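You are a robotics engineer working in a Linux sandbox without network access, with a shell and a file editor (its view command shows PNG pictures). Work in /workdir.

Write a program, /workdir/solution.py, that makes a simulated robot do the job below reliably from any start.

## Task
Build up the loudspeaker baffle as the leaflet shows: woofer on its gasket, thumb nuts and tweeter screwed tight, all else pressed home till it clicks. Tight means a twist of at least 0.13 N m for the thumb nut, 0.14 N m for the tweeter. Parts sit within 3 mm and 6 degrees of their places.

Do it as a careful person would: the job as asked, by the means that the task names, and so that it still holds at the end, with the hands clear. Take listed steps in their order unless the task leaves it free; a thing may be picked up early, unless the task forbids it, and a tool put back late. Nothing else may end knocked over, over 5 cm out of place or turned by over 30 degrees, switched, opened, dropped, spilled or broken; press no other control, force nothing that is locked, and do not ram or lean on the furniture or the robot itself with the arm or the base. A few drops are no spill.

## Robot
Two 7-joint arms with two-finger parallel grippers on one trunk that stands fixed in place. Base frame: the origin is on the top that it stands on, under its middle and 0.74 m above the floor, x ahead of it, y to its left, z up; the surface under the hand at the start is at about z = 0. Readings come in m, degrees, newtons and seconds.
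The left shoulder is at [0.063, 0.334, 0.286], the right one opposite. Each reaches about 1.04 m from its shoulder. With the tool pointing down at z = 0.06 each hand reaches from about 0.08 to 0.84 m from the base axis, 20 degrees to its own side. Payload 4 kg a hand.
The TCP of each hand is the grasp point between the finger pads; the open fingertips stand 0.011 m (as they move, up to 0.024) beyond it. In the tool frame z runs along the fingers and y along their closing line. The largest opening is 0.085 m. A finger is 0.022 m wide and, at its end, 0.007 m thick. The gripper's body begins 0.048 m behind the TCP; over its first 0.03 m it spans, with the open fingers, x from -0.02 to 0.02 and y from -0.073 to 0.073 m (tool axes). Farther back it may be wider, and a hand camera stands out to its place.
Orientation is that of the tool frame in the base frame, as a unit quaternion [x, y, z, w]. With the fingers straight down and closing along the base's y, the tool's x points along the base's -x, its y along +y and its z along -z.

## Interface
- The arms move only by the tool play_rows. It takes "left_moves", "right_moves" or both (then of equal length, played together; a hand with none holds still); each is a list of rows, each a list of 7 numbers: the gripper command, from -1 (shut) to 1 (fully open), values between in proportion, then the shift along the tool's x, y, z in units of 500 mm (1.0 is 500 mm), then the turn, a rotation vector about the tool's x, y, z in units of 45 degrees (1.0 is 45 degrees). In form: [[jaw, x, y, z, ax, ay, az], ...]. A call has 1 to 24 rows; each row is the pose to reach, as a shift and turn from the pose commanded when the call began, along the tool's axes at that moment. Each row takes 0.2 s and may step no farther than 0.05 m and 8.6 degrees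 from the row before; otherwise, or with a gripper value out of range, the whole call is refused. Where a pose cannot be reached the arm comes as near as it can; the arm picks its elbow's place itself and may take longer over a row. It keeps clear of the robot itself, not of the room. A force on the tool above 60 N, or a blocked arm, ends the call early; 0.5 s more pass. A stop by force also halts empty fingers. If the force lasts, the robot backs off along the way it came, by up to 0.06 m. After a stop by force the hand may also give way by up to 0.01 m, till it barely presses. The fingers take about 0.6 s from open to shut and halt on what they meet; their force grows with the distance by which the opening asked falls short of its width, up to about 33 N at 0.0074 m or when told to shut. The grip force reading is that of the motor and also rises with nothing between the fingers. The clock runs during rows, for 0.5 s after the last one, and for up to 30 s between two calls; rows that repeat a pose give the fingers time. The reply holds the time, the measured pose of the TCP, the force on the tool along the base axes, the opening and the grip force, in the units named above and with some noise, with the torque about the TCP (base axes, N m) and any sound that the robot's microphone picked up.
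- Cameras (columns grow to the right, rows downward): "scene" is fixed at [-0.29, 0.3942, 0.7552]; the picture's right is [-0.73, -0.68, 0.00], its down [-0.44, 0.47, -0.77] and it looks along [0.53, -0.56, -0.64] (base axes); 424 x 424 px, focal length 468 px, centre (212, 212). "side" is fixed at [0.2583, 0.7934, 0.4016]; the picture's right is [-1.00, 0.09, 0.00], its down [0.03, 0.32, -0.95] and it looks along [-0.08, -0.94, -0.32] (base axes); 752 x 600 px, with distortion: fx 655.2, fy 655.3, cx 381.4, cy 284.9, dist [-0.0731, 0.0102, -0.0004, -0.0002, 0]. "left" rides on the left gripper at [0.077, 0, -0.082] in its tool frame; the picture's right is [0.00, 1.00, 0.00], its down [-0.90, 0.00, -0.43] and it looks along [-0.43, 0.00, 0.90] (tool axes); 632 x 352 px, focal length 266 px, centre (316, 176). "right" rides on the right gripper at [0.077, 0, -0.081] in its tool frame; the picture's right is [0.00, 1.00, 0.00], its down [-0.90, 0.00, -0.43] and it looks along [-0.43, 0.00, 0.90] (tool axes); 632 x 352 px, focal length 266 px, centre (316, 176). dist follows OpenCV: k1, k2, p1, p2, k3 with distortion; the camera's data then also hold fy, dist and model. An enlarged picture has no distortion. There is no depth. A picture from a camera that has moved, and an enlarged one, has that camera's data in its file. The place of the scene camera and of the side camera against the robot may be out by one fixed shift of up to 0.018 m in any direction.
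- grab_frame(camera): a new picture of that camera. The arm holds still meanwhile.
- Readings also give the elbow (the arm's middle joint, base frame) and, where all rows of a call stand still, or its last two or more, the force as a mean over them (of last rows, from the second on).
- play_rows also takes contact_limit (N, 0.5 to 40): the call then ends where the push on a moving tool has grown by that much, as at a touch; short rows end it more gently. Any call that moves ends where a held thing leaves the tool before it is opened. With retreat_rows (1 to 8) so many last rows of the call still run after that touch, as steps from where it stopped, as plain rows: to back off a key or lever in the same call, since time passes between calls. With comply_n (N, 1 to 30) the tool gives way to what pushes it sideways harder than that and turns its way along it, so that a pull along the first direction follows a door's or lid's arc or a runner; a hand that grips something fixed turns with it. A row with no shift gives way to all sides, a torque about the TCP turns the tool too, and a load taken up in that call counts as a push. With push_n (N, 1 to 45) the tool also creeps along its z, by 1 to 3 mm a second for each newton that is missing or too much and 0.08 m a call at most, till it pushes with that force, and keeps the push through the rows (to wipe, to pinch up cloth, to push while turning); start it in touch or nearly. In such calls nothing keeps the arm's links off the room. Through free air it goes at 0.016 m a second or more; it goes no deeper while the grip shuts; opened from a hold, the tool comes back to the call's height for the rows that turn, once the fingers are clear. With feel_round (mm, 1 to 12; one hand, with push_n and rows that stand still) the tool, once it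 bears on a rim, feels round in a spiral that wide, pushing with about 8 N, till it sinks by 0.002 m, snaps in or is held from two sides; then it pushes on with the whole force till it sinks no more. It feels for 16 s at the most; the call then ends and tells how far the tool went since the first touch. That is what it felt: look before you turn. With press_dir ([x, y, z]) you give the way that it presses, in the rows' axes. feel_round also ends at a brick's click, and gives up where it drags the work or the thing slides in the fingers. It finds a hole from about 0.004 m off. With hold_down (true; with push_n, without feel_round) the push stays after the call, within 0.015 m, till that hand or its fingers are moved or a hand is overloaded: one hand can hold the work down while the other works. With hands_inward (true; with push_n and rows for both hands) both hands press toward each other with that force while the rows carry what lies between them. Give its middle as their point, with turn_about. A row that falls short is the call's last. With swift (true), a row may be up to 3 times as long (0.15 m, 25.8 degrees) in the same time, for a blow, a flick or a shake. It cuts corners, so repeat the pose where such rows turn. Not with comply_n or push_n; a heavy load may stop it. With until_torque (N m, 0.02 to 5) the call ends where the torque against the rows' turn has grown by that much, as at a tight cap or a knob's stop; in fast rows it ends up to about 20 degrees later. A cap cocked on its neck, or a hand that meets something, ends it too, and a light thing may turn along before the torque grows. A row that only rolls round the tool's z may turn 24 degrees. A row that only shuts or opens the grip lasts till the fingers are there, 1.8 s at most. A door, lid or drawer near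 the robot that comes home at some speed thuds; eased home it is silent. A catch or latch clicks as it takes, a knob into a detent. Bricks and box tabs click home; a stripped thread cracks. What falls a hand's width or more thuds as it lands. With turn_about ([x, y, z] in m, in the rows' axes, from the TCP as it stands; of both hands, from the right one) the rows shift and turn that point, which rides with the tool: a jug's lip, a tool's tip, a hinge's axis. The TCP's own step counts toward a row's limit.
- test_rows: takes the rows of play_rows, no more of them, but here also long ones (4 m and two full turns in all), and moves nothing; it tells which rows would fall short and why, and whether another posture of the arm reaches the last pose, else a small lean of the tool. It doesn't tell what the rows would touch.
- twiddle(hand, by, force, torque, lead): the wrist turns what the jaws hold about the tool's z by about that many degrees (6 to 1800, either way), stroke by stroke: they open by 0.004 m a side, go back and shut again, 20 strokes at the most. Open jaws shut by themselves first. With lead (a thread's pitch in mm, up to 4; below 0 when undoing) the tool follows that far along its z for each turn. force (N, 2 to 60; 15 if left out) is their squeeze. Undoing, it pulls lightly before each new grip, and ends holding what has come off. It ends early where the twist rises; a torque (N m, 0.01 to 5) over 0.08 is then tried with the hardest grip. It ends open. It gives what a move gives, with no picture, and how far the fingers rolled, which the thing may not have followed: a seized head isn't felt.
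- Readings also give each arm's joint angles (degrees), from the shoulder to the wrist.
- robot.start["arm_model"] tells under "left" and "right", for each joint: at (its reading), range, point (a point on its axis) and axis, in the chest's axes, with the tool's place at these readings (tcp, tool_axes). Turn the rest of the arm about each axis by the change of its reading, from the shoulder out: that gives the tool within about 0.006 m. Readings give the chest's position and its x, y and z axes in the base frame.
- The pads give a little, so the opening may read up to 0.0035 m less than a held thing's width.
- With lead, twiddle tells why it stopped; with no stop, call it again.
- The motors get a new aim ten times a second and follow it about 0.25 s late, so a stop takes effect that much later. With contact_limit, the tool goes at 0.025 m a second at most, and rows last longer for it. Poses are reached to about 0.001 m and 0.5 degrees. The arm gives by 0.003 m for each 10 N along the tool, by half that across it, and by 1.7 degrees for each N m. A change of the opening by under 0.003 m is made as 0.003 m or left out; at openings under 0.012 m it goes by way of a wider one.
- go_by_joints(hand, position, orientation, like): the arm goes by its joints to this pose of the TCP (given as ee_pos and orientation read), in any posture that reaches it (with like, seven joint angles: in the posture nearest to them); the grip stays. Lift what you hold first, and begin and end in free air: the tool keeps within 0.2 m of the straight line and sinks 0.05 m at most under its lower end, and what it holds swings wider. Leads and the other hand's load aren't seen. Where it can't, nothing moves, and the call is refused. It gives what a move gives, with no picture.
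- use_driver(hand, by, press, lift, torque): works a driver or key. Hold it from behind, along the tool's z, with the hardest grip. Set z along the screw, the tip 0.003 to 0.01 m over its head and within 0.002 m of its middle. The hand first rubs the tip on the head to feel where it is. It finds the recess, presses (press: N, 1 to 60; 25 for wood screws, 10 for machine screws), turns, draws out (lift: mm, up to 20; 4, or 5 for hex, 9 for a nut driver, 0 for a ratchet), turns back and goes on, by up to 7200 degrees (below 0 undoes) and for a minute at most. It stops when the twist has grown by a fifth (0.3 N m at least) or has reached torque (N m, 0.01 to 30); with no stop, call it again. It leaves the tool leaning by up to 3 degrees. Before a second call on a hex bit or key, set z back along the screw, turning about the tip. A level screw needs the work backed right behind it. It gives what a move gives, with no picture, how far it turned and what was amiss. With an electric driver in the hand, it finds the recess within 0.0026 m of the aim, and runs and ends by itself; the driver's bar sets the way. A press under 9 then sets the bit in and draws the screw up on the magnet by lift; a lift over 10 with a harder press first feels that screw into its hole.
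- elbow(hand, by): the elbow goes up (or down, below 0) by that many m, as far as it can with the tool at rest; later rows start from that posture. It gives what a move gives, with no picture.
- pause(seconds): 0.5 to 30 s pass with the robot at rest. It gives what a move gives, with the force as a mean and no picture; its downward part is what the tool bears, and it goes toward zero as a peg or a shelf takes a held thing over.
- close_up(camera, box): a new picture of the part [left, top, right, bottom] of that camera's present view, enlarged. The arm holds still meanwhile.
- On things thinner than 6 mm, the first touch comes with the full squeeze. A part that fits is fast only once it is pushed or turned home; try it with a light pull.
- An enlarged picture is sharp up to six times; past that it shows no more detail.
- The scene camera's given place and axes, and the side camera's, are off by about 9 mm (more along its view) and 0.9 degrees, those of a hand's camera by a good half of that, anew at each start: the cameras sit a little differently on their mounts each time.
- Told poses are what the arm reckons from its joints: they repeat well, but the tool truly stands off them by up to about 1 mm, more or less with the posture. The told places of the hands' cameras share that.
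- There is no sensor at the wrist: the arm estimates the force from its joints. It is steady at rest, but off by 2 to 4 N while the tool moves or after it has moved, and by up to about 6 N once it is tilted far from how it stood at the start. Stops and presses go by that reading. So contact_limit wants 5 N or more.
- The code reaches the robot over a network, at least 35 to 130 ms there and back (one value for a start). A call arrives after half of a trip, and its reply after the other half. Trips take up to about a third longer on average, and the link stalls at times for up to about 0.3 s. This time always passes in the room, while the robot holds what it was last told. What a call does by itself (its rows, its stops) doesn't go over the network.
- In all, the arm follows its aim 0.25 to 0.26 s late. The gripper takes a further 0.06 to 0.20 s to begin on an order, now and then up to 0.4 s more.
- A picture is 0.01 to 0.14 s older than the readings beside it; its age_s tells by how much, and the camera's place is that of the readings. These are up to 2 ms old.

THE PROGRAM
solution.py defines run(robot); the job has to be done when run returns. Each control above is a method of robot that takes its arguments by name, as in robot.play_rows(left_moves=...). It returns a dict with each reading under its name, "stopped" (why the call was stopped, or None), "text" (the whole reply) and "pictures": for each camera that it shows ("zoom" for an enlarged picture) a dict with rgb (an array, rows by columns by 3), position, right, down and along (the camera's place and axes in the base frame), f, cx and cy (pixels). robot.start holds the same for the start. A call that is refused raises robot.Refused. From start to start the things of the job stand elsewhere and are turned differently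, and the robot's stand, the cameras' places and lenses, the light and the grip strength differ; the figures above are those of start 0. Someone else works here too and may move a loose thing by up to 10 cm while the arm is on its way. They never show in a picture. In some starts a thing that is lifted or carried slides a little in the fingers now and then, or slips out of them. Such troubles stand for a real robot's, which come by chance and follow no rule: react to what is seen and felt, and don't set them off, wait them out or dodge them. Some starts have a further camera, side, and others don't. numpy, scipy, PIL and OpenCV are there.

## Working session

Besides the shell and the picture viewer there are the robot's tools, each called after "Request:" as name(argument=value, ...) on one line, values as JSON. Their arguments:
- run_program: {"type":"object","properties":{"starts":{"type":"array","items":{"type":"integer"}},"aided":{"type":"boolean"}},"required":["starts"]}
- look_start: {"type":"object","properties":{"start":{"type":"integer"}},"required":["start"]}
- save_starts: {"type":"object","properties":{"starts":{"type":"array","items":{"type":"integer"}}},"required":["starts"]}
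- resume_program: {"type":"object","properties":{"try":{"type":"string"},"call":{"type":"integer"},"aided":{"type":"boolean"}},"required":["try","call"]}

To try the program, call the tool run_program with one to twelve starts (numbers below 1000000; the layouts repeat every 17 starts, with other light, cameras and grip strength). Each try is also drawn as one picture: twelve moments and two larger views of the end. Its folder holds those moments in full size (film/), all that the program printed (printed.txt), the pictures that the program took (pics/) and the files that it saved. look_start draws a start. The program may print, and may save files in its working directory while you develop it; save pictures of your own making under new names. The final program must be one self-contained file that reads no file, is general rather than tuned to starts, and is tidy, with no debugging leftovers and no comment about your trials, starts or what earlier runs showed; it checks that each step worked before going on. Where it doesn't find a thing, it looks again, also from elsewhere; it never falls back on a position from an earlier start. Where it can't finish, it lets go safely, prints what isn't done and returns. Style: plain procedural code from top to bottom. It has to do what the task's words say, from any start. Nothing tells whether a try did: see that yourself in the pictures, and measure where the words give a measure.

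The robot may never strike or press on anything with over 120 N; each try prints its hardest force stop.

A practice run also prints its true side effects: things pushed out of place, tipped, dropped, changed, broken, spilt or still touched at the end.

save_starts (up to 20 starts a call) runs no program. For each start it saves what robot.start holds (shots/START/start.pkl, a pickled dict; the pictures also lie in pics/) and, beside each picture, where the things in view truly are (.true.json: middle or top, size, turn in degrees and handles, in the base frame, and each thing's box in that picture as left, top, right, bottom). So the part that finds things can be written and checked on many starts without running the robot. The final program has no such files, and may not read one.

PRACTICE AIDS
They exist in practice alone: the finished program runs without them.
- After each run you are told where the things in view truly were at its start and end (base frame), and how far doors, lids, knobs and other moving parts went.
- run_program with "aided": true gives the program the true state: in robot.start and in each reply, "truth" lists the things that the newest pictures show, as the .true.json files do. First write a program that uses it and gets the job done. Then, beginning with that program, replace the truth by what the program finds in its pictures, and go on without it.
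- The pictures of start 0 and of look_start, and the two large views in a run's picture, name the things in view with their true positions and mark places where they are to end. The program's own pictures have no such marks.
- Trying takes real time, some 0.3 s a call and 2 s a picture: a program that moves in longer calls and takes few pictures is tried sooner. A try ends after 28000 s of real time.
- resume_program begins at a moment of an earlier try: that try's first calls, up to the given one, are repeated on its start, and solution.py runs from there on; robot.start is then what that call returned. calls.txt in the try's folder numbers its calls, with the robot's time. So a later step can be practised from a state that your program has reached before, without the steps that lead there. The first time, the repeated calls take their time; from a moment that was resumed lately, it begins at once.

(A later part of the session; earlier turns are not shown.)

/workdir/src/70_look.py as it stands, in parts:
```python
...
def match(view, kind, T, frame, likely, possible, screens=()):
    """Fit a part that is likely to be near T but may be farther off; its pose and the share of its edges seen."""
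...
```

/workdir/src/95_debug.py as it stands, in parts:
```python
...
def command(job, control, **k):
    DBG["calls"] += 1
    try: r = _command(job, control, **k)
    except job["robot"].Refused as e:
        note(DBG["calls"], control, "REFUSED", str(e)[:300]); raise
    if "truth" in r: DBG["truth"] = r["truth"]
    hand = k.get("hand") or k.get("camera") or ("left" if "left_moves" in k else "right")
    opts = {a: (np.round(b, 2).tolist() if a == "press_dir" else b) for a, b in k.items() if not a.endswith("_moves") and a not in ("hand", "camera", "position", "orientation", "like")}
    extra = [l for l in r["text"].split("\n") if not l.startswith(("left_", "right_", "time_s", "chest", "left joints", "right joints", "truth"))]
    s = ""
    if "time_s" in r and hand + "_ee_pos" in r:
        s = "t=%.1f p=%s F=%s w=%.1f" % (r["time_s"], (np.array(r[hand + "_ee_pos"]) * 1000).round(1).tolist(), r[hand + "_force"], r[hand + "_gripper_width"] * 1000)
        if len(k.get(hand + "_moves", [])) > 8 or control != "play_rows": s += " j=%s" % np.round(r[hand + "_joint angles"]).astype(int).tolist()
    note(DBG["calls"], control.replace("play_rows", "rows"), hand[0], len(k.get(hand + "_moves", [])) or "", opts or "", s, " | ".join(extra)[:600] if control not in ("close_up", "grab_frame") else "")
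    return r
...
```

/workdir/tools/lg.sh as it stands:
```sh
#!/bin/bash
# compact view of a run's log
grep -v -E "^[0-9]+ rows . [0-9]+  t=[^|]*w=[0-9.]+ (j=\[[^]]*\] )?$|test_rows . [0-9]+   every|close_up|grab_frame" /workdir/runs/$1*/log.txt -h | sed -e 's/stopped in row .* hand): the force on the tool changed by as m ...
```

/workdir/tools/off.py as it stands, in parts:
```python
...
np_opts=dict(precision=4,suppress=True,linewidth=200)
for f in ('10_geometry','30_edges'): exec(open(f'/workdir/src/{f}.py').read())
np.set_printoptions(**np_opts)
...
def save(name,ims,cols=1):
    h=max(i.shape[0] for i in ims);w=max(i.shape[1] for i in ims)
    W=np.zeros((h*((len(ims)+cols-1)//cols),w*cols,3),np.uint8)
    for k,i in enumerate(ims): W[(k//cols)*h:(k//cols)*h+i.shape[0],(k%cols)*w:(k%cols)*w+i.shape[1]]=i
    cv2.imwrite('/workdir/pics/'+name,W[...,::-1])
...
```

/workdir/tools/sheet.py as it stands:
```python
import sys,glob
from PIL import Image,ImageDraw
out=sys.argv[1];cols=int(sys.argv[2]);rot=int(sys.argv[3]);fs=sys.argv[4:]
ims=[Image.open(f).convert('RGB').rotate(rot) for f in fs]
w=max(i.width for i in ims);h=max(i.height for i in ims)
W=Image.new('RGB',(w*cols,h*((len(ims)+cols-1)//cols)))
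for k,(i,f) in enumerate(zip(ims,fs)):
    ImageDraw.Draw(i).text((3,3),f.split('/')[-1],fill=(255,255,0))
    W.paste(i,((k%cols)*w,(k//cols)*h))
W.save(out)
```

```bash
cd /workdir; tools/lg.sh 009_start0 | sed -n '9,200p' | sed -e 's/ t=[0-9.]* p=\[[^]]*\]//' -e 's/ at \[.*//' | cut -c1-260
```

```text
   fit gasket 0.86 moved [0.1, 0.3, -0.6] [0.2, -0.1, 0.0]
   fit baffle 0.66 moved [0.4, 0.6, 0.1] [0.0, 0.0, -0.0]
   fit baffle 0.67 moved [0.5, 0.6, 0.1] [0.0, 0.0, -0.1]
LEFT gasket [ 0.  -0.3 18.8]
20 rows l 2 {contact_limit: 6} F=[-1.4, 1.5, 3.3] w=17.2 
LEFT gasket [-0.7  0.1  0.6]
   fit baffle 0.90 moved [0.0, -0.1, 0.2] [0.0, 0.0, -0.1]
   fit gasket 0.94 moved [0.3, 0.1, 0.7] [0.0, 0.0, -0.0]
=== STEP 1 woofer
PLAN woofer right True -2.0
   fit woofer 0.63 moved [-0.2, 0.5, 0.1] [0.0, 0.0, -0.7]
   fit woofer 0.64 moved [0.0, 0.4, 0.1] [0.0, 0.0, 0.3]
34 rows r 3 {contact_limit: 7} F=[-0.7, -0.4, -1.4] w=72.0 
   fit woofer 0.80 moved [0.7, 0.1, -0.4] [-0.0, -0.2, 0.0]
   fit baffle 0.92 moved [-1.1, -0.5, 0.1] [0.0, 0.0, -0.1]
   fit woofer 0.81 moved [0.1, 0.0, -0.1] [0.0, -0.0, 0.0]
   fit baffle 0.87 moved [-0.2, 0.1, 0.1] [0.0, 0.0, -0.1]
LEFT woofer [ 0.4 -0.3 16. ]
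44 rows r 2 {contact_limit: 6} F=[-0.4, 0.5, -3.6] w=56.1 
LEFT woofer [ 0.4  0.2 -0.1]
   fit baffle 0.97 moved [0.6, 0.7, 0.1] [0.0, 0.0, -0.2]
   fit woofer 0.67 moved [0.4, 0.3, 0.1] [0.0, 0.0, -0.0]
=== STEP 2 nut
PLAN nut right True -1.0
   fit nut 0.23 moved [0.2, -0.2, 0.0] [0.0, 0.0, 0.0]
   fit nut 0.86 moved [0.3, -0.4, 0.0] [0.0, 0.0, 0.0]
54 rows r 3 {contact_limit: 7} F=[-0.3, -0.9, -1.7] w=32.3 
FAILED the fingers did not get the part
=== STEP 6 tweeter
PLAN tweeter right True -1.1
   fit tweeter 0.37 moved [0.0, -0.2, -0.0] [0.0, 0.0, 0.0]
   fit tweeter 0.59 moved [0.4, -0.2, -0.0] [0.0, 0.0, -0.0]
67 rows r 3 {contact_limit: 7} F=[0.7, 0.4, -0.6] w=67.2 
   fit tweeter 0.63 moved [0.1, 0.1, -0.2] [0.0, -0.2, -0.0]
   fit tweeter 0.74 moved [-0.3, 0.0, -0.2] [0.0, -0.7, 0.0]
   fit baffle 0.57 moved [0.6, -1.4, 0.0] [0.0, 0.0, -0.1]
   fit baffle 0.60 moved [-0.2, -0.7, 0.1] [0.0, 0.0, -0.3]
   fit tweeter 0.73 moved [-0.0, -0.0, 0.0] [0.0, -0.0, 0.0]
   fit tweeter 0.49 moved [-0.7, 0.1, 0.5] [-0.0, -1.5, 0.0]
   fit baffle 0.62 moved [0.4, -0.4, 0.1] [0.0, 0.0, -0.1]
   fit baffle 0.62 moved [0.5, -0.5, 0.1] [0.0, 0.0, -0.3]
LEFT tweeter [-0.1 -0.5 14.5]
78 rows r 2 {contact_limit: 6} F=[0.1, -0.4, -1.0] w=52.1 CONTACT
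LEFT tweeter [ 0.4 -0.3  4.9]
79 twiddle r  {by: 1800, force: 15, torque: 0.2, lead: 3.0} F=[-0.8, 0.2, -0.2] w=64.9 fingers rolled: 709.0 | strokes: 6 | stopped: the twist at the wrist rose to the torque asked for
LEFT tweeter [ 1.6 -0.6  2.5]
   fit baffle 0.80 moved [0.4, -0.1, 0.0] [0.0, 0.0, -0.3]
   fit baffle 0.80 moved [0.4, -0.1, 0.0] [0.0, 0.0, -0.3]
   fit tweeter 0.68 moved [-0.1, -0.1, 1.4] [0.0, 0.0, 0.0]
=== STEP 7 board
PLAN board left True -0.6
   fit board 1.00 moved [-0.2, -0.8, 0.0] [0.0, 0.0, 0.4]
92 rows l 3 {contact_limit: 7} F=[-1.6, -1.0, -0.1] w=72.5 
   fit board 0.98 moved [-0.0, -0.0, -0.2] [0.0, 0.2, -0.0]
   fit baffle 0.57 moved [-0.3, 0.5, 0.0] [0.0, 0.0, 0.1]
   fit baffle 0.81 moved [-0.4, 0.1, 0.1] [0.0, 0.0, -0.1]
LEFT board [-0.1 -0.1 11.9]
102 rows l 2 {contact_limit: 6} F=[-1.4, 0.9, 1.6] w=56.1 CONTACT
LEFT board [ 0.  -0.3  1.3]
103 rows l 8 {push_n: 8, } F=[-2.6, 3.2, 7.2] w=56.1 
LEFT board [ 0.2 -0.5  1.2]
104 rows l 8 {push_n: 15, } F=[-3.5, 5.2, 14.3] w=56.1 
LEFT board [ 0.2 -0.5  1.1]
105 rows l 8 {push_n: 22, } F=[-4.4, 7.7, 20.7] w=56.1 heard: snap
LEFT board [ 0.2 -0.8  0. ]
106 rows l 8 {push_n: 30, } F=[-5.4, 9.0, 28.4] w=56.1 
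LEFT board [ 1.3 -1.6 -2.2]
107 rows l 8 {push_n: 40, } F=[-8.4, 12.3, 39.8] w=56.1 
LEFT board [ 1.5 -1.6 -3.8]
   fit baffle 0.92 moved [0.2, -1.2, 0.0] [0.0, 0.0, 0.2]
   fit board 0.97 moved [0.3, 0.4, 0.1] [0.0, 0.0, 0.0]
=== STEP 8 treble capacitor
PLAN treble capacitor left True 3.8
   fit treble capacitor 0.93 moved [-0.3, -0.6, 0.0] [0.0, 0.0, 0.3]
118 rows l 3 {contact_limit: 7} F=[0.9, -1.6, 1.3] w=43.3 
   fit treble capacitor 0.78 moved [-0.0, 0.0, -0.0] [0.0, 0.1, -0.0]
   fit treble capacitor 0.63 moved [-0.3, 0.0, -0.2] [0.0, 0.2, -0.0]
   fit board 0.98 moved [0.8, -0.1, 0.0] [0.0, 0.0, -0.0]
LEFT treble capacitor [ 0.4  0.1 10.3]
127 rows l 2 {contact_limit: 6} F=[1.8, 2.6, 1.0] w=26.9 CONTACT
LEFT treble capacitor [ 0.1 -0.7  7.3]
128 rows l 4 {push_n: 10, , feel_round: 3} F=[2.6, 7.0, 3.8] w=26.9 the left tool went since the first touch: [0.0003, 0.0002, -0.0036]
LEFT treble capacitor [ 0.2 -0.6  3. ]
129 rows l 8 {push_n: 8, } F=[2.3, 6.7, 7.9] w=26.9 heard: snap
LEFT treble capacitor [ 0.2 -1.1  0.3]
130 rows l 8 {push_n: 15, } F=[0.0, 9.0, 15.1] w=26.9 
LEFT treble capacitor [-0.1 -1.2  0.1]
131 rows l 8 {push_n: 22, } F=[-1.6, 11.4, 22.4] w=26.9 
LEFT treble capacitor [-0.1 -1.4 -0.1]
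132 rows l 8 {push_n: 30, } F=[-1.9, 12.8, 28.7] w=26.9 
LEFT treble capacitor [ 0.1 -1.9 -0.2]
133 rows l 8 {push_n: 40, } F=[-5.0, 14.2, 41.0] w=26.9 
LEFT treble capacitor [ 0.  -2.2 -0.5]
   fit baffle 0.95 moved [-0.9, -1.1, 0.0] [0.0, 0.0, 0.2]
   fit treble capacitor 0.48 moved [-0.2, -0.0, 0.7] [0.0, 0.0, -0.0]
=== STEP 9 bass capacitor
PLAN bass capacitor left True 3.2
   fit bass capacitor 0.93 moved [0.4, -0.2, 0.0] [0.0, 0.0, 0.5]
146 rows l 3 {contact_limit: 7} F=[-1.6, 0.2, 2.3] w=48.3 
   fit bass capacitor 0.69 moved [0.1, -0.0, 0.1] [-0.0, -0.0, 0.0]
   fit bass capacitor 0.94 moved [0.3, 0.0, -0.2] [-0.0, -0.1, 0.0]
   fit board 0.94 moved [-0.0, -0.7, -0.3] [0.0, 0.0, 0.0]
   fit bass capacitor 0.85 moved [0.0, 0.0, -0.2] [0.0, -0.1, -0.0]
   fit board 0.91 moved [-0.3, 0.2, -0.4] [0.0, 0.0, -0.1]
LEFT bass capacitor [ 0.3 -0.1  9.8]
156 rows l 2 {contact_limit: 6} F=[1.5, 2.4, -0.9] w=31.9 CONTACT
LEFT bass capacitor [ 0.7 -1.   7.5]
157 rows l 4 {push_n: 10, , feel_round: 3} F=[-1.0, -1.7, 6.8] w=31.9 the left tool went since the first touch: [0.0008, -0.001, -0.0019]
LEFT bass capacitor [ 1.2 -1.9  4.7]
158 rows l 8 {push_n: 8, } F=[-1.5, -0.7, 9.2] w=31.9 
LEFT bass capacitor [ 1.  -1.8  4.5]
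159 rows l 8 {push_n: 15, } F=[-2.7, 0.9, 14.1] w=31.9 
LEFT bass capacitor [ 0.9 -1.8  4.4]
160 rows l 8 {push_n: 22, } F=[-4.5, 3.9, 21.0] w=31.9 
LEFT bass capacitor [ 1.  -1.9  4. ]
161 rows l 8 {push_n: 30, } F=[-6.3, 7.7, 29.1] w=31.9 
LEFT bass capacitor [ 1.  -1.9  1.9]
162 rows l 8 {push_n: 40, } F=[-7.4, 9.4, 39.5] w=31.9 
LEFT bass capacitor [ 1.1 -2.1  0.7]
   fit baffle 0.86 moved [-0.9, 0.3, -0.0] [0.0, 0.0, 0.5]
   fit bass capacitor 0.05 moved [0.0, 0.0, -0.1] [0.0, 0.0, -0.0]
=== STEP 10 resistor
PLAN resistor left True 3.2
   fit resistor 0.65 moved [0.1, 0.4, -0.0] [0.0, 0.0, -0.6]
   fit resistor 0.58 moved [0.1, 0.2, 0.0] [-0.0, 0.0, -1.1]
174 rows l 3 {contact_limit: 7} F=[0.2, 2.6, 0.6] w=56.1 
   fit resistor 0.39 moved [0.2, -0.0, 0.2] [0.0, -0.0, -0.0]
   fit resistor 0.24 moved [-0.0, -0.0, 0.2] [0.0, -0.1, -0.0]
   fit board 0.14 moved [0.2, -0.3, 0.0] [0.0, 0.0, 0.0]
   fit board 0.70 moved [0.6, 0.7, -0.1] [0.0, 0.0, 0.3]
   fit resistor 0.38 moved [0.1, -0.0, 0.0] [0.0, -0.3, -0.0]
   fit resistor 0.29 moved [-0.0, 0.0, 0.2] [0.0, 0.1, -0.0]
   fit board 0.96 moved [0.1, -0.3, -0.2] [0.0, 0.0, -0.1]
LEFT resistor [ 0.2 -0.1 10.1]
185 rows l 2 {contact_limit: 6} F=[-0.5, 0.7, -0.2] w=39.9 CONTACT
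LEFT resistor [-0.3 -0.4  7.8]
186 rows l 4 {push_n: 10, , feel_round: 3} F=[-1.5, 0.6, 6.8] w=39.9 the left tool went since the first touch: [0.001, 0.0002, -0.0056]
LEFT resistor [ 0.7 -0.   1.8]
187 rows l 8 {push_n: 8, } F=[-2.5, 1.9, 8.4] w=39.9 
LEFT resistor [0.8 0.2 1.8]
188 rows l 8 {push_n: 15, } F=[-4.0, 2.8, 14.9] w=39.9 
LEFT resistor [ 1.  -0.2 -0.3]
189 rows l 8 {push_n: 22, } F=[-5.7, 5.4, 21.5] w=39.9 
LEFT resistor [ 1.  -0.3 -0.4]
190 rows l 8 {push_n: 30, } F=[-6.8, 7.4, 30.0] w=39.9 
LEFT resistor [ 0.9 -0.3 -0.5]
191 rows l 8 {push_n: 40, } F=[-9.1, 10.9, 40.7] w=39.9 
LEFT resistor [ 1.1 -0.5 -0.6]
   fit baffle 0.51 moved [-0.2, -0.2, -0.0] [0.0, 0.0, -0.1]
   fit baffle 0.74 moved [1.0, 0.4, 0.0] [0.0, 0.0, -0.1]
   fit resistor 0.00 moved [-0.0, 0.0, 0.0] [0.0, 0.0, 0.0]
=== STEP 11 large coil
PLAN large coil left True -0.9
   fit large coil 0.89 moved [-0.2, 0.7, -0.0] [0.0, 0.0, 0.0]
203 rows l 3 {contact_limit: 7} F=[-0.6, 0.4, 1.3] w=54.0 
   fit large coil 0.63 moved [-0.0, -0.0, -0.2] [0.0, 0.0, -0.0]
   fit large coil 0.60 moved [1.4, 0.0, -1.5] [-0.0, 2.2, 0.0]
   fit board 0.86 moved [-0.0, -0.5, -0.0] [0.0, 0.0, 0.0]
LEFT large coil [-0.1 -0.4 14.9]
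211 rows l 2 {contact_limit: 6} F=[-2.3, -0.2, 3.8] w=38.0 CONTACT
LEFT large coil [ 0.1 -0.5 14.1]
212 rows l 4 {push_n: 10, , feel_round: 3} F=[-0.4, 0.9, 2.1] w=38.0 the left tool went since the first touch: [-0.0043, 0.0013, -0.0127] | stopped in row 4 (left hand): it sank and bears again, or is held from two sides; the commanded pose is now the measured
LEFT large coil [-4.1  0.8  1.4]
213 rows l 8 {push_n: 8, } F=[-1.3, 2.6, 6.8] w=38.0 
LEFT large coil [-4.2  0.7  1.2]
214 rows l 8 {push_n: 15, } F=[-2.7, 5.8, 14.6] w=38.0 
LEFT large coil [-4.2  0.6  1.1]
215 rows l 8 {push_n: 22, } F=[-2.5, 7.6, 20.6] w=38.0 
LEFT large coil [-3.9  0.5 -1.9]
216 rows l 8 {push_n: 30, } F=[-3.0, 8.8, 28.7] w=38.0 
LEFT large coil [-3.5 -0.4 -2.1]
217 rows l 8 {push_n: 40, } F=[-4.8, 12.3, 38.1] w=38.0 
LEFT large coil [-3.5 -0.6 -2.2]
   fit baffle 0.87 moved [-3.2, 0.4, 0.1] [0.0, 0.0, 0.4]
   fit large coil 0.30 moved [0.0, 0.2, 0.2] [0.0, 0.0, 0.0]
=== STEP 12 small coil
PLAN small coil left True -1.4
   fit small coil 0.91 moved [0.6, 0.4, 0.1] [0.0, 0.0, 0.0]
228 rows l 3 {contact_limit: 7} F=[-1.4, -0.4, -0.5] w=45.1 
   fit small coil 0.84 moved [0.0, 0.0, -0.1] [0.0, 0.1, -0.0]
   fit board 0.79 moved [-1.1, -1.4, 0.0] [0.0, 0.0, -0.1]
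   fit board 0.97 moved [0.3, 0.2, 0.0] [0.0, 0.0, 0.3]
   fit small coil 0.82 moved [0.0, -0.0, -0.0] [0.0, 0.0, -0.0]
   fit board 0.98 moved [-0.1, -0.0, 0.0] [0.0, 0.0, 0.0]
LEFT small coil [-0.   0.  15.1]
238 rows l 2 {contact_limit: 6} F=[-1.4, 1.2, 0.8] w=28.8 CONTACT
LEFT small coil [ 0.1 -0.1  1.6]
239 rows l 8 {push_n: 8, } F=[-2.9, 3.7, 6.6] w=28.8 
LEFT small coil [ 0.4 -0.4  1.5]
240 rows l 8 {push_n: 15, } F=[-5.1, 7.0, 15.0] w=28.8 
LEFT small coil [ 0.4 -0.5  1.4]
241 rows l 8 {push_n: 22, } F=[-5.4, 8.4, 21.6] w=28.8 
```

```bash
cd /workdir; cat > tools/lg.py <<'E'
import sys,re,glob
run=sys.argv[1];steps=[int(x) for x in sys.argv[2].split(',')] if len(sys.argv)>2 and sys.argv[2]!='all' else None;thr=float(sys.argv[3]) if len(sys.argv)>3 else 0.55
cur=-1;out=[]
for l in open(glob.glob(f'/workdir/runs/{run}*/log.txt')[0]):
    l=l.rstrip()
    if l.startswith('=== STEP'): cur=int(l.split()[2]);out.append('\n'+l[4:]+':') if steps is None or cur in steps else 0;continue
    if steps is not None and cur not in steps: continue
    m=re.match(r'\s+fit (.*?) (\d\.\d\d) moved',l)
    if m:
        if float(m[2])<thr: out.append('fit %s %s;'%(m[1][:6],m[2]))
        continue
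    if l.startswith('LEFT'): out.append('→'+re.sub(r'\s+',' ',l[l.index('['):]).replace('[ ','[')+';');continue
    if re.match(r'\d+ (close_up|grab_frame)',l) or 'every row is in reach' in l: continue
    m=re.match(r"(\d+) (\w+) (\w) (\d*) (\{.*\})? ?t=[\d.]+ p=(\[.*?\]) F=(\[.*?\]) w=([\d.]+)( j=\[.*?\])? ?(.*)",l)
    if m:
        tail=m[10];o=m[5] or ''
        if not tail and (not o or o=="{'contact_limit': 7}") and m[2]=='rows': continue
        tail=re.sub(r'stopped in row .* hand\): the force on the tool changed by as much as was asked.*got','CONTACT',tail)
        tail=tail.replace('the left tool ','').replace('the right tool ','').replace('went since the first touch','went').replace('; the commanded pose is now the measured','').replace('the twist at the wrist rose to the torque asked for','TIGHT')
        tail=re.sub(r'stopped in row \d+ \(\w+ hand\): ','',tail)
        o=re.sub(r"'press_dir': \[.*?\]|[{}']|by.*lead",'',o).replace('contact_limit: ','cl').replace('push_n: ','P').replace('feel_round: ','feel').replace(', ','')
        out.append('%s%s %s%s %s;'%(m[1],m[3],'' if m[2]=='rows' else m[2],o,tail[:200]))
    else: out.append(l[:260]+';')
print(' '.join(out))
E
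python tools/lg.py 009_start0 2,12,13,14; python tools/lg.py 009_start3; sed -n '/STEP 14/,$p' runs/009_start0/log.txt | cut -c1-200 | head -12
```

```text
STEP 2 nut: PLAN nut right True -1.0; fit nut 0.23; FAILED the fingers did not get the part; 
STEP 12 small coil: PLAN small coil left True -1.4; →[-0. 0. 15.1]; 238l cl6 CONTACT; →[0.1 -0.1 1.6]; 239l P8 ; →[0.4 -0.4 1.5]; 240l P15 ; →[0.4 -0.5 1.4]; 241l P22 ; →[0.6 -0.4 -0.8]; 242l P30 ; →[0.6 -0.5 -0.8]; 243l P40 ; →[1.3 -1.9 -1.3]; fit small  0.35; 
STEP 13 tube: PLAN tube right True 1.9; fit tube 0.48; fit baffle 0.40; →[0.6 0.2 14. ]; 268r cl6 CONTACT; →[0.7 0.5 13.7]; 269r P10feel3 went: [-0.0044, -0.0012, -0.0108] | it sank and bears again, or is held from two sides one; →[-4.1 -0.9 2.7]; 270r P8 ; →[-4.1 -0.9 2.4]; 271r P15 heard: snap; →[-3.6 -1. 1.4]; 272r P22 ; →[-3.6 -1. 1.3]; 273r P30 ; →[-3.7 -1.1 -0.1]; 274r P40 ; →[-3.1 -1. -25.3]; fit tube 0.22; 
STEP 14 tube: PLAN tube right False 4.4; 290r  the right wrist leant on something, up to 258 N | hardest press of base, trunk or arm so far: 141 N | stops so far: 1, the hardest at 60 N | the force on the tool passed its limit at 60 N (the reading; FAILED the hand was stopped on its way; 291l  hardest press of base, trunk or arm so far: 141 N | stops so far: 1, the hardest at 60 N; 292l  hardest press of base, trunk or arm so far: 141 N | stops so far: 1, the hardest at 60 N; 293r  heard: thud | hardest press of base, trunk or arm so far: 141 N | stops so far: 1, the hardest at 60 N; 294r  the right wrist leant on something, up to 230 N | hardest press of base, trunk or arm so far: 226 N | stops so far: 2, the hardest at 60 N | the force on the tool passed its limit at 60 N (the reading;
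1r go_by_joints ; cal True [ 0.0005 -0.0045 -0.0093 -0.0011 -0.0029 -0.0021]; 3l go_by_joints ; cal True [-0.0028  0.0062 -0.0028  0.0001  0.0014  0.0032]; 
STEP 0 gasket: PLAN gasket right True -0.3; →[0.6 -0.2 18.5]; 19r cl6 CONTACT; →[0.3 0.3 0.6]; 
STEP 1 woofer: PLAN woofer right True -2.0; →[0. 0.3 15.5]; 37r cl6 ; →[0.2 0.3 -0.4]; 
STEP 2 nut: PLAN nut left True -1.0; →[-0.4 0.4 13.5]; 59l cl6 CONTACT; →[0.1 0.1 4.7]; 60l twiddle: 0.8 fingers rolled: 950.0 | strokes: 6; →[0. 0.8 3. ]; 61l twiddle: 0.8 fingers rolled: 900.0 | strokes: 6; →[-0.5 1.2 1.5]; 62l twiddle: 0.8 fingers rolled: 336.0 | strokes: 4 | stopped: TIGHT; →[-0.9 1.7 1. ]; 
STEP 6 tweeter: PLAN tweeter right True -1.0; →[0.4 -0.4 14. ]; 85r cl6 CONTACT; →[0.5 -0.5 4.2]; 86r twiddle: 3.0 fingers rolled: 2.0 | strokes: 2 | stopped: TIGHT; →[0.7 -0.7 4.1]; fit tweete 0.49; 
STEP 7 board: PLAN board left True -0.0; →[-0.2 0.1 11.8]; 109l cl6 CONTACT; →[0.3 -0.1 1.5]; 110l P8 ; →[0.5 -0.5 1.3]; 111l P15 ; →[0.6 -0.5 1.1]; 112l P22 heard: snap; →[0.1 -0.2 -0.1]; 113l P30 ; →[0.1 -0.2 -0.1]; 114l P40 ; →[0.8 -0.9 -3.8]; 116l  heard: pop; 
STEP 8 treble capacitor: PLAN treble capacitor left True 4.2; →[-0.1 0.2 10.5]; 140l cl6 CONTACT; →[-0.3 0.2 7.8]; 141l P10feel3 went: [-0.0002, -0.001, -0.0035]; →[-0.6 -1.1 4.1]; 142l P8 ; →[-0.8 -1. 3.9]; 143l P15 ; →[-4. -1.3 0.7]; 144l P22 heard: snap; →[-4.6 -1.1 -0.4]; 145l P30 ; →[-4.7 -1.1 -0.6]; 146l P40 ; →[-4.8 -1.1 -0.8]; fit treble 0.30; 
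STEP 9 bass capacitor: PLAN bass capacitor left True 3.0; 158l cl7 CONTACT; FAILED the fingers met something; 
STEP 10 resistor: PLAN resistor left False 8.7; 177l cl5 ; PLAN resistor left True 3.4; fit resist 0.45; fit board 0.54; fit resist 0.47; →[0.4 -0.3 9.5]; 196l cl6 CONTACT; →[0.4 -0.4 7.6]; 197l P10feel3 went: [-0.001, 0.0013, -0.0036]; →[-0.9 0.3 4. ]; 198l P8 ; →[-0.8 0.1 4. ]; 199l P15 ; →[-0.1 0.1 3.6]; 200l P22 ; →[1.3 -0.1 2.5]; 201l P30 ; →[2.3 0. 0.9]; 202l P40 ; →[2.4 0. 0.8]; fit resist 0.18; 
STEP 11 large coil: PLAN large coil right True -1.1; 218r  the held thing left the tool one; fit large  0.07; fit large  0.47; fit large  0.08; 227r  right hand out of reach, approached as far as the arm can: row 3 (row 3: joint 4 at its end (1 is at the shoulder); short by 0.004 m and 4.0 degrees); 228r  right hand out of reach, approached as far as the arm can: row 1 (row 1: joint 4 at its end (1 is at the shoulder); short by 0.003 m and 3.0 degrees); 229r  right hand out of reach, approached as far as the arm can: row 1 (row 1: joint 4 at its end (1 is at the shoulder); short by 0.003 m and 3.0 degrees); fit large  0.45; fit large  0.39; 231r  right hand out of reach, approached as far as the arm can: row 1 (row 1: joint 4 at its end (1 is at the shoulder); short by 0.004 m and 4.0 degrees); 232r  right hand out of reach, approached as far as the arm can: row 1 (row 1: joint 4 at its end (1 is at the shoulder); short by 0.004 m and 4.0 degrees); 233r  right hand out of reach, approached as far as the arm can: row 1 (row 1: joint 4 at its end (1 is at the shoulder); short by 0.004 m and 4.0 degrees); →[2.1 6.8 17.7]; 234r cl6 right hand out of reach, approached as far as the arm can: row 1 (row 1: joint 4 at its end (1 is at the shoulder); short by 0.01 m and 4.0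 degrees); →[2.1 6.8 17.7]; 235r P10feel3 right hand out of reach, approached as far as the arm can: row 4 (row 4: joint 4 at its end (1 is at the shoulder); short by 0.0 m and 0.0 degrees); →[3.5 6.9 8.2]; 236r P8 right hand out of reach, approached as far as the arm can: row 2 (row 2: joint 4 at its end (1 is at the shoulder); short by 0.0 m and 0.0 degrees); →[4.4 7.9 5.1]; 237r P15 right hand out of reach, approached as far as the arm can: row 1 (row 1: joint 4 at its end (1 is at the shoulder); short by 0.0 m and 0.0 degrees); →[5.7 8.7 1.6]; 238r P22 right hand out of reach, approached as far as the arm can: row 1 (row 1: joint 4 at its end (1 is at the shoulder); short by 0.0 m and 0.0 degrees); →[6.2 9.3 -1.6]; 239r P30 right hand out of reach, approached as far as the arm can: row 1 (row 1: joint 4 at its end (1 is at the shoulder); short by 0.0 m and 0.0 degrees); →[8.2 9.1 -5.2]; 240r P40 right hand out of reach, approached as far as the arm can: row 1 (row 1: joint 4 at its end (1 is at the shoulder); short by 0.0 m and 0.0 degrees); →[9.1 10.3 -9.4]; fit large  0.29; 
STEP 12 small coil: PLAN small coil left True -1.4; →[-0.4 -0.3 15.5]; 262l cl6 CONTACT; →[-0.2 0.2 8.8]; 263l P8 ; →[0.3 -0.3 8.6]; 264l P15 ; →[0.2 -0.5 8.3]; 265l P22 ; →[0.5 -0.6 7.2]; 266l P30 ; →[0.5 -0.7 7.1]; 267l P40 ; →[0.6 -0.8 6.9]; fit small  0.41; 
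STEP 13 tube: PLAN tube left True 1.3; →[0.4 -0.1 14.1]; 287l cl6 CONTACT; →[0.6 -0.4 12. ]; 288l P10feel3 went: [-0.0026, -0.0002, -0.0108] | it sank and bears again, or is held from two sides one; →[-2.2 -0.5 1.3]; 289l P8 ; →[-1.9 -0.7 1.1]; 290l P15 ; →[-1.7 -0.7 0.9]; 291l P22 heard: snap; →[-1.6 -0.9 -0. ]; 292l P30 ; →[-1.6 -0.9 -0.1]; 293l P40 ; →[-1.9 -2.4 -16.1]; 
STEP 14 tube: PLAN tube left True 2.1; →[0.6 -0.1 13.8]; 316l cl6 CONTACT; →[0.7 -0.1 11.5]; 317l P10feel3 went: [0.0026, -0.0015, -0.0102] | it sank and bears again, or is held from two sides one; →[3.2 -1.9 1.3]; 318l P8 ; →[3.1 -2.1 0.9]; 319l P15 ; →[2.8 -2.3 0.8]; 320l P22 ; →[2.6 -2.4 0.5]; 321l P30 ; →[2.3 -2.4 0.4]; 322l P40 heard: snap; →[1.4 -2.4 -9.6]; fit tube 0.34;
=== STEP 14 tube
PLAN tube right False 4.4
280 test_rows r 24   every row is in reach
281 rows r 20  t=533.6 p=[555.4, -260.6, 226.8] F=[-1.6, -0.9, -1.1] w=85.3 j=[29, 28, 9, 90, 23, 62, 16] 
282 rows r 18  t=537.8 p=[645.0, -421.9, 76.4] F=[-0.4, 0.1, -0.8] w=85.3 j=[-1, 53, 18, 68, -17, 64, -17] 
283 close_up r  {'box': [145, 131, 463, 308]}  
   fit tube 0.80 moved [1.0, 0.6, 0.0] [-0.0, -0.0, -0.5] at [596.7, -382.5, 18.8]
284 rows r 1  t=539.2 p=[645.1, -421.9, 76.8] F=[-0.4, 0.1, -0.7] w=46.4 
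285 rows r 2  t=540.2 p=[645.8, -421.8, 67.3] F=[-1.5, 0.8, -0.9] w=46.4 
286 rows r 3 {'contact_limit': 7} t=542.3 p=[645.6, -421.1, 32.3] F=[-0.8, 0.0, -1.1] w=46.4 
287 rows r 1  t=543.5 p=[645.6, -421.0, 32.1] F=[-0.8, 0.1, -1.1] w=30.0 
288 rows r 4  t=545.0 p=[645.6, -422.0, 77.0] F=[-0.3, 1.0, -1.4] w=30.0 
```

View /workdir/runs/009_start0/film.png

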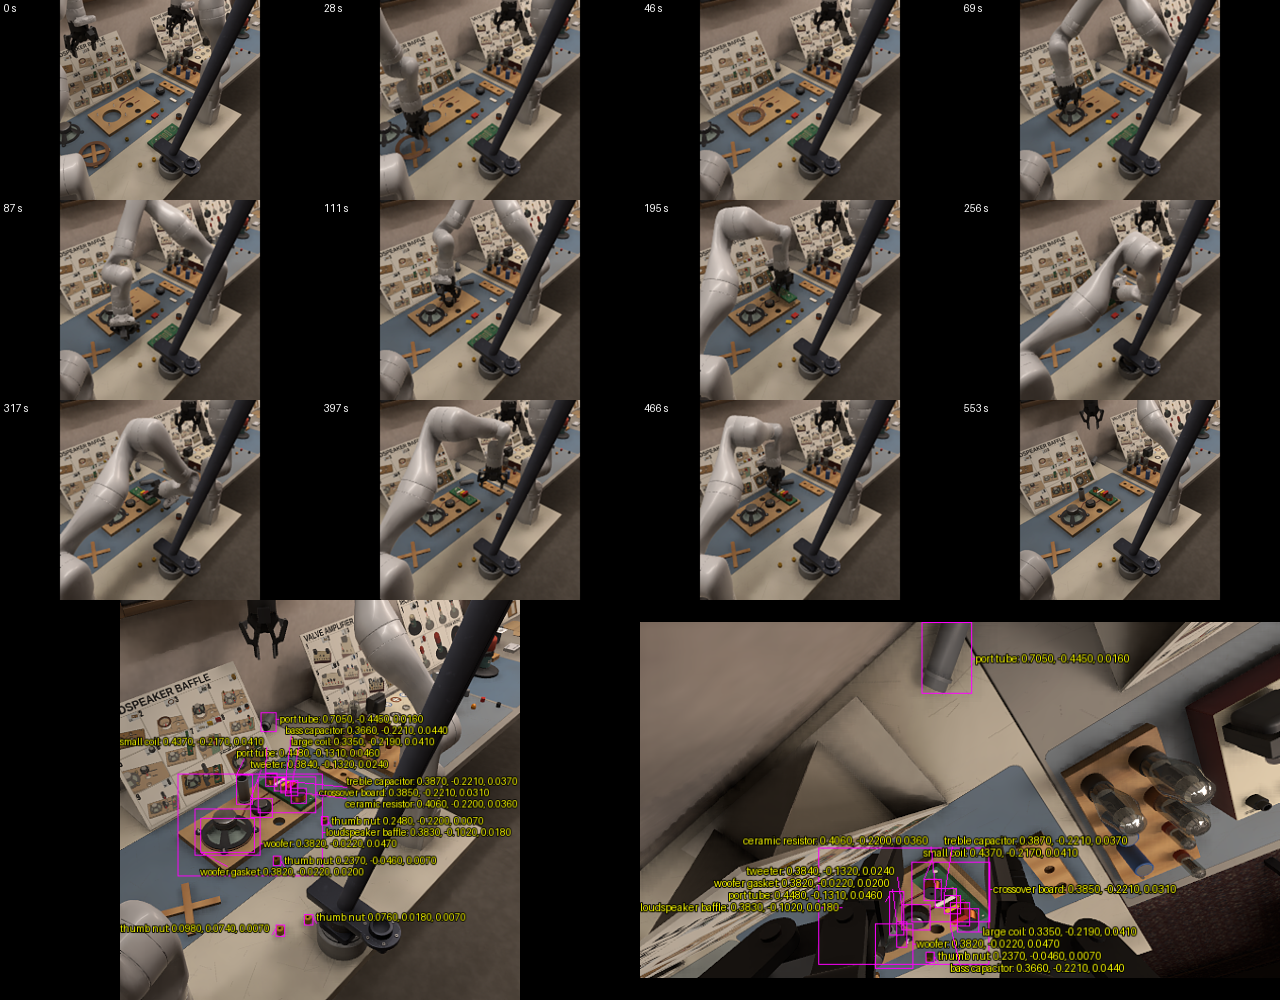

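```bash
cd /workdir; R=runs/009_start0; ls $R/v0{1,2}*.jpg | tr '\n' ' ' | sed 's/runs.009_start0.//g;s/.jpg//g'; grep -E "^11[3-8] " runs/009_start3/log.txt | cut -c1-200;  grep -E "^21[5-9] " runs/009_start3/log.txt | cut -c1-200; python tools/sheet.py pics/a.png 3 0 $R/v0125.jpg $R/pics/134_zoom.png $R/v0138.jpg $R/v0154.jpg $R/pics/163_zoom.png $R/v0183.jpg $R/v0209.jpg $R/v0222.jpg $R/v0266.jpg
```

```text
v0100 v0111 v0112 v0115 v0125 v0137 v0138 v0143 v0152 v0154 v0166 v0167 v0171 v0181 v0183 v0195 v0196 v0200 v0209 v0221 v0222 v0225 v0234 v0236 v0247 v0248 v0254 v0264 v0266 v0278 v0279 v0283 113 rows l 8 {'push_n': 30, 'press_dir': [-0.0, 0.0, 1.0]} t=347.9 p=[317.8, -156.2, 41.3] F=[-5.7, 10.6, 29.4] w=56.0 
114 rows l 8 {'push_n': 40, 'press_dir': [-0.0, 0.0, 1.0]} t=350.1 p=[318.5, -156.9, 37.6] F=[-7.0, 12.1, 39.2] w=56.0 
115 close_up l  {'box': [0, 0, 632, 352]}  
116 rows l 1  t=352.1 p=[318.5, -156.6, 38.8] F=[-1.8, 1.1, -0.8] w=72.0 heard: pop
117 rows l 4  t=354.0 p=[317.7, -155.7, 58.8] F=[-1.2, 0.7, -2.4] w=72.5 
118 grab_frame l    
215 rows r 2  t=520.6 p=[418.5, -359.5, 62.6] F=[0.7, 1.4, 0.8] w=54.0 
216 rows r 3 {'contact_limit': 7} t=522.6 p=[418.3, -360.3, 26.6] F=[0.9, -0.2, 0.8] w=54.0 
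217 rows r 1  t=523.7 p=[418.2, -360.2, 26.4] F=[1.0, 0.4, 1.0] w=36.7 
218 rows r 4  t=525.0 p=[418.6, -360.0, 72.1] F=[2.8, 0.3, -1.9] w=0.0 stopped in row 4 (right hand): the held thing left the tool; the commanded pose is now the measured one
219 test_rows r 14   every row is in reachTraceback (most recent call last):
  File "/workdir/tools/sheet.py", line 4, in <module>
    ims=[Image.open(f).convert('RGB').rotate(rot) for f in fs]
         ~~~~~~~~~~^^^
    fp = builtins.open(filename, "rb")
FileNotFoundError: [Errno 2] No such file or directory: 'runs/009_start0/pics/163_zoom.png'
```

```bash
cd /workdir; R=runs/009_start0; ls $R/pics | grep -E "^1[3-9].*png" | tr '\n' ' '; python tools/sheet.py pics/a.png 3 0 $R/v0125.jpg $R/v0138.jpg $R/v0154.jpg $R/v0167.jpg $R/v0183.jpg $R/v0196.jpg $R/v0209.jpg $R/v0266.jpg runs/009_start3/v0212.jpg 2>&1 | tail -1; ls runs/009_start3/v02[0-2]*
```

```text
130_zoom.png 133_left.png 134_zoom.png 138_zoom.png 149_zoom.png 159_zoom.png 163_left.png 164_zoom.png 169_zoom.png 179_zoom.png 181_zoom.png 191_zoom.png 194_left.png 195_zoom.png FileNotFoundError: [Errno 2] No such file or directory: 'runs/009_start3/v0212.jpg'
runs/009_start3/v0206.jpg
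runs/009_start3/v0207.jpg
runs/009_start3/v0213.jpg
runs/009_start3/v0222.jpg
runs/009_start3/v0226.jpg
```

```bash
cd /workdir; R=runs/009_start0; python tools/sheet.py pics/a.png 3 0 $R/v0125.jpg $R/v0138.jpg $R/v0154.jpg $R/v0167.jpg $R/v0183.jpg $R/v0196.jpg $R/v0209.jpg $R/v0266.jpg runs/009_start3/v0213.jpg; sed -i 's/^    DBG\["calls"\] += 1/    DBG["calls"] += control != "test_rows"/' src/95_debug.py; head -8 $R/calls.txt | cut -c1-120
```

```text
1 7.9 s go_by_joints
2 8.0 s close_up
3 16.3 s go_by_joints
4 16.5 s close_up
5 17.2 s test_rows
6 20.8 s play_rows
7 20.9 s close_up
8 22.2 s play_rows
```

View /workdir/pics/a.png

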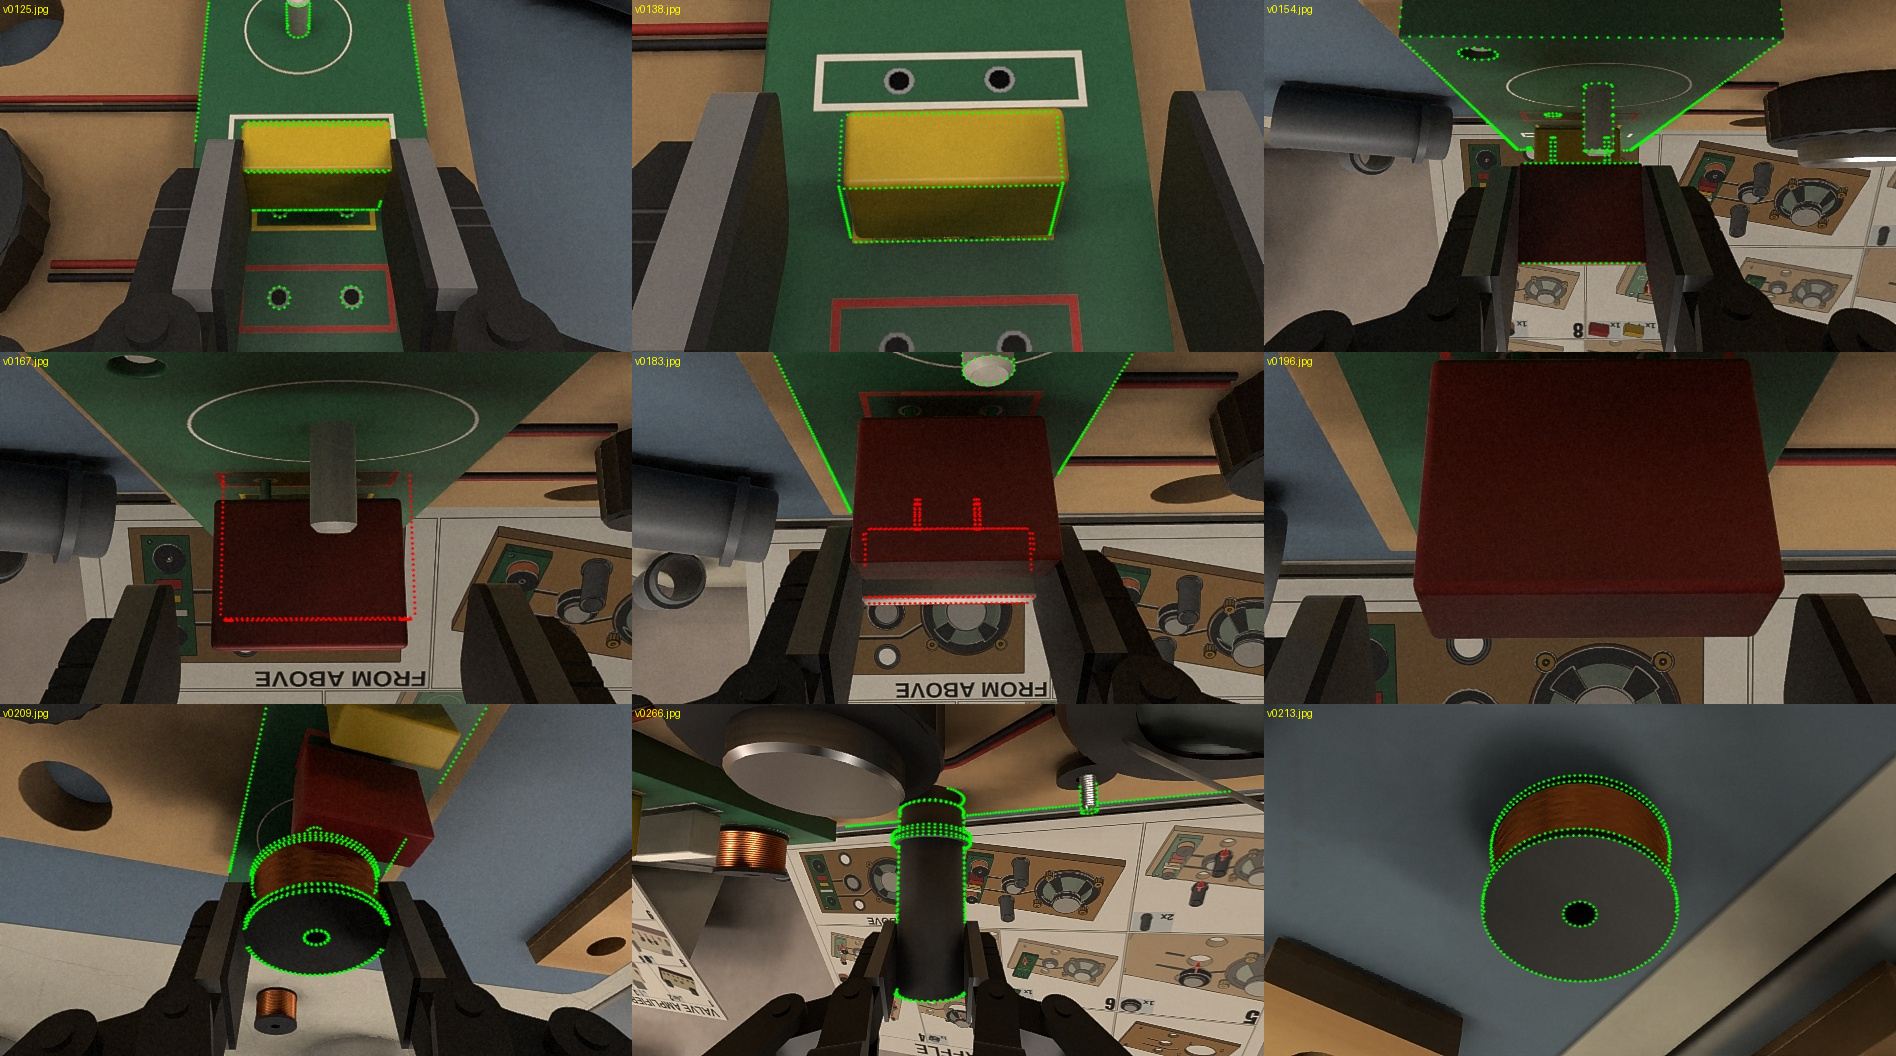

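```bash
cd /workdir; sed -i 's/^    DBG\["calls"\] += control != "test_rows"/    DBG["calls"] += 1/' src/95_debug.py; grep -E "^(10[2-9]|110|13[3-6]|16[2-5]) " runs/009_start0/log.txt | sed "s/'press_dir.*\]}//" | cut -c1-130; grep -E "^(109|11[0-2]) " runs/009_start3/log.txt | sed "s/'press_dir.*\]}//" | cut -c1-130;  cat > /tmp/ab.py <<'E'
exec(open('/workdir/tools/off.py').read())
ims=[]
for s in range(17):
  d=pickle.load(open(f'shots/{s}/start.pkl','rb'))
  if 'side' in d['pictures'] and s in (0,1,2,3,4,5,8,16): ims.append(cv2.resize(d['pictures']['side']['rgb'],(500,400),interpolation=cv2.INTER_AREA));print(s,d['pictures']['side']['position'])
save('a.png',ims,3)
E
sed -i "s/for f in ('10_geometry','30_edges')/for f in ('10_geometry','20_parts','30_edges')/" tools/off.py; python /tmp/ab.py
```

```text
102 rows l 2 {'contact_limit': 6} t=201.6 p=[381.8, -217.9, 42.4] F=[-1.4, 0.9, 1.6] w=56.1 stopped in row 2 (left hand): the forc
103 rows l 8 {'push_n': 8,  t=203.9 p=[382.0, -218.1, 42.3] F=[-2.6, 3.2, 7.2] w=56.1 
104 rows l 8 {'push_n': 15,  t=206.1 p=[382.0, -218.1, 42.2] F=[-3.5, 5.2, 14.3] w=56.1 
105 rows l 8 {'push_n': 22,  t=208.3 p=[382.0, -218.4, 41.1] F=[-4.4, 7.7, 20.7] w=56.1 heard: snap
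106 rows l 8 {'push_n': 30,  t=210.6 p=[383.1, -219.2, 38.9] F=[-5.4, 9.0, 28.4] w=56.1 
107 rows l 8 {'push_n': 40,  t=212.8 p=[383.3, -219.2, 37.3] F=[-8.4, 12.3, 39.8] w=56.1 
108 close_up l  {'box': [0, 0, 632, 352]}  
109 rows l 1  t=214.6 p=[383.1, -219.1, 37.3] F=[-1.8, -0.9, 1.3] w=72.0 
110 rows l 4  t=216.1 p=[381.4, -217.2, 56.8] F=[-0.4, -0.2, 0.6] w=72.0 
133 rows l 8 {'push_n': 40,  t=266.8 p=[364.9, -220.5, 50.4] F=[-5.0, 14.2, 41.0] w=26.9 
134 close_up l  {'box': [204, 163, 434, 292]}  
135 rows l 1  t=268.8 p=[363.8, -220.2, 50.5] F=[0.6, 2.6, -1.2] w=42.8 
136 rows l 4  t=270.8 p=[363.0, -221.9, 68.6] F=[1.7, 0.2, -1.9] w=43.3 
162 rows l 8 {'push_n': 40,  t=328.1 p=[344.7, -221.3, 52.4] F=[-7.4, 9.4, 39.5] w=31.9 
163 close_up l  {'box': [181, 150, 475, 314]}  
164 rows l 1  t=330.1 p=[343.3, -220.6, 52.7] F=[0.5, 1.4, -1.5] w=48.1 
165 rows l 4  t=331.5 p=[345.8, -218.5, 69.4] F=[0.4, 0.7, -3.0] w=48.1 
109 rows l 2 {'contact_limit': 6} t=339.3 p=[318.0, -156.1, 42.9] F=[-0.1, 0.2, -0.1] w=56.0 stopped in row 2 (left hand): the for
110 rows l 8 {'push_n': 8,  t=341.5 p=[318.2, -156.5, 42.7] F=[-1.2, 2.5, 7.8] w=56.0 
111 rows l 8 {'push_n': 15,  t=343.6 p=[318.3, -156.5, 42.5] F=[-1.3, 3.3, 12.9] w=56.0 
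112 rows l 8 {'push_n': 22,  t=345.8 p=[317.8, -156.2, 41.3] F=[-4.0, 7.5, 20.6] w=56.0 heard: snap
0 [0.2583 0.7934 0.4016]
1 [ 0.0438 -0.9958  0.3657]
2 [0.3232 0.5752 0.4847]
3 [-0.3617 -1.1046  0.5512]
4 [ 0.539  -1.1822  0.3274]
5 [-0.1646  0.3995  0.5269]
8 [-0.0203 -1.0507  0.4925]
16 [-0.0774 -0.0494  1.3778]
```

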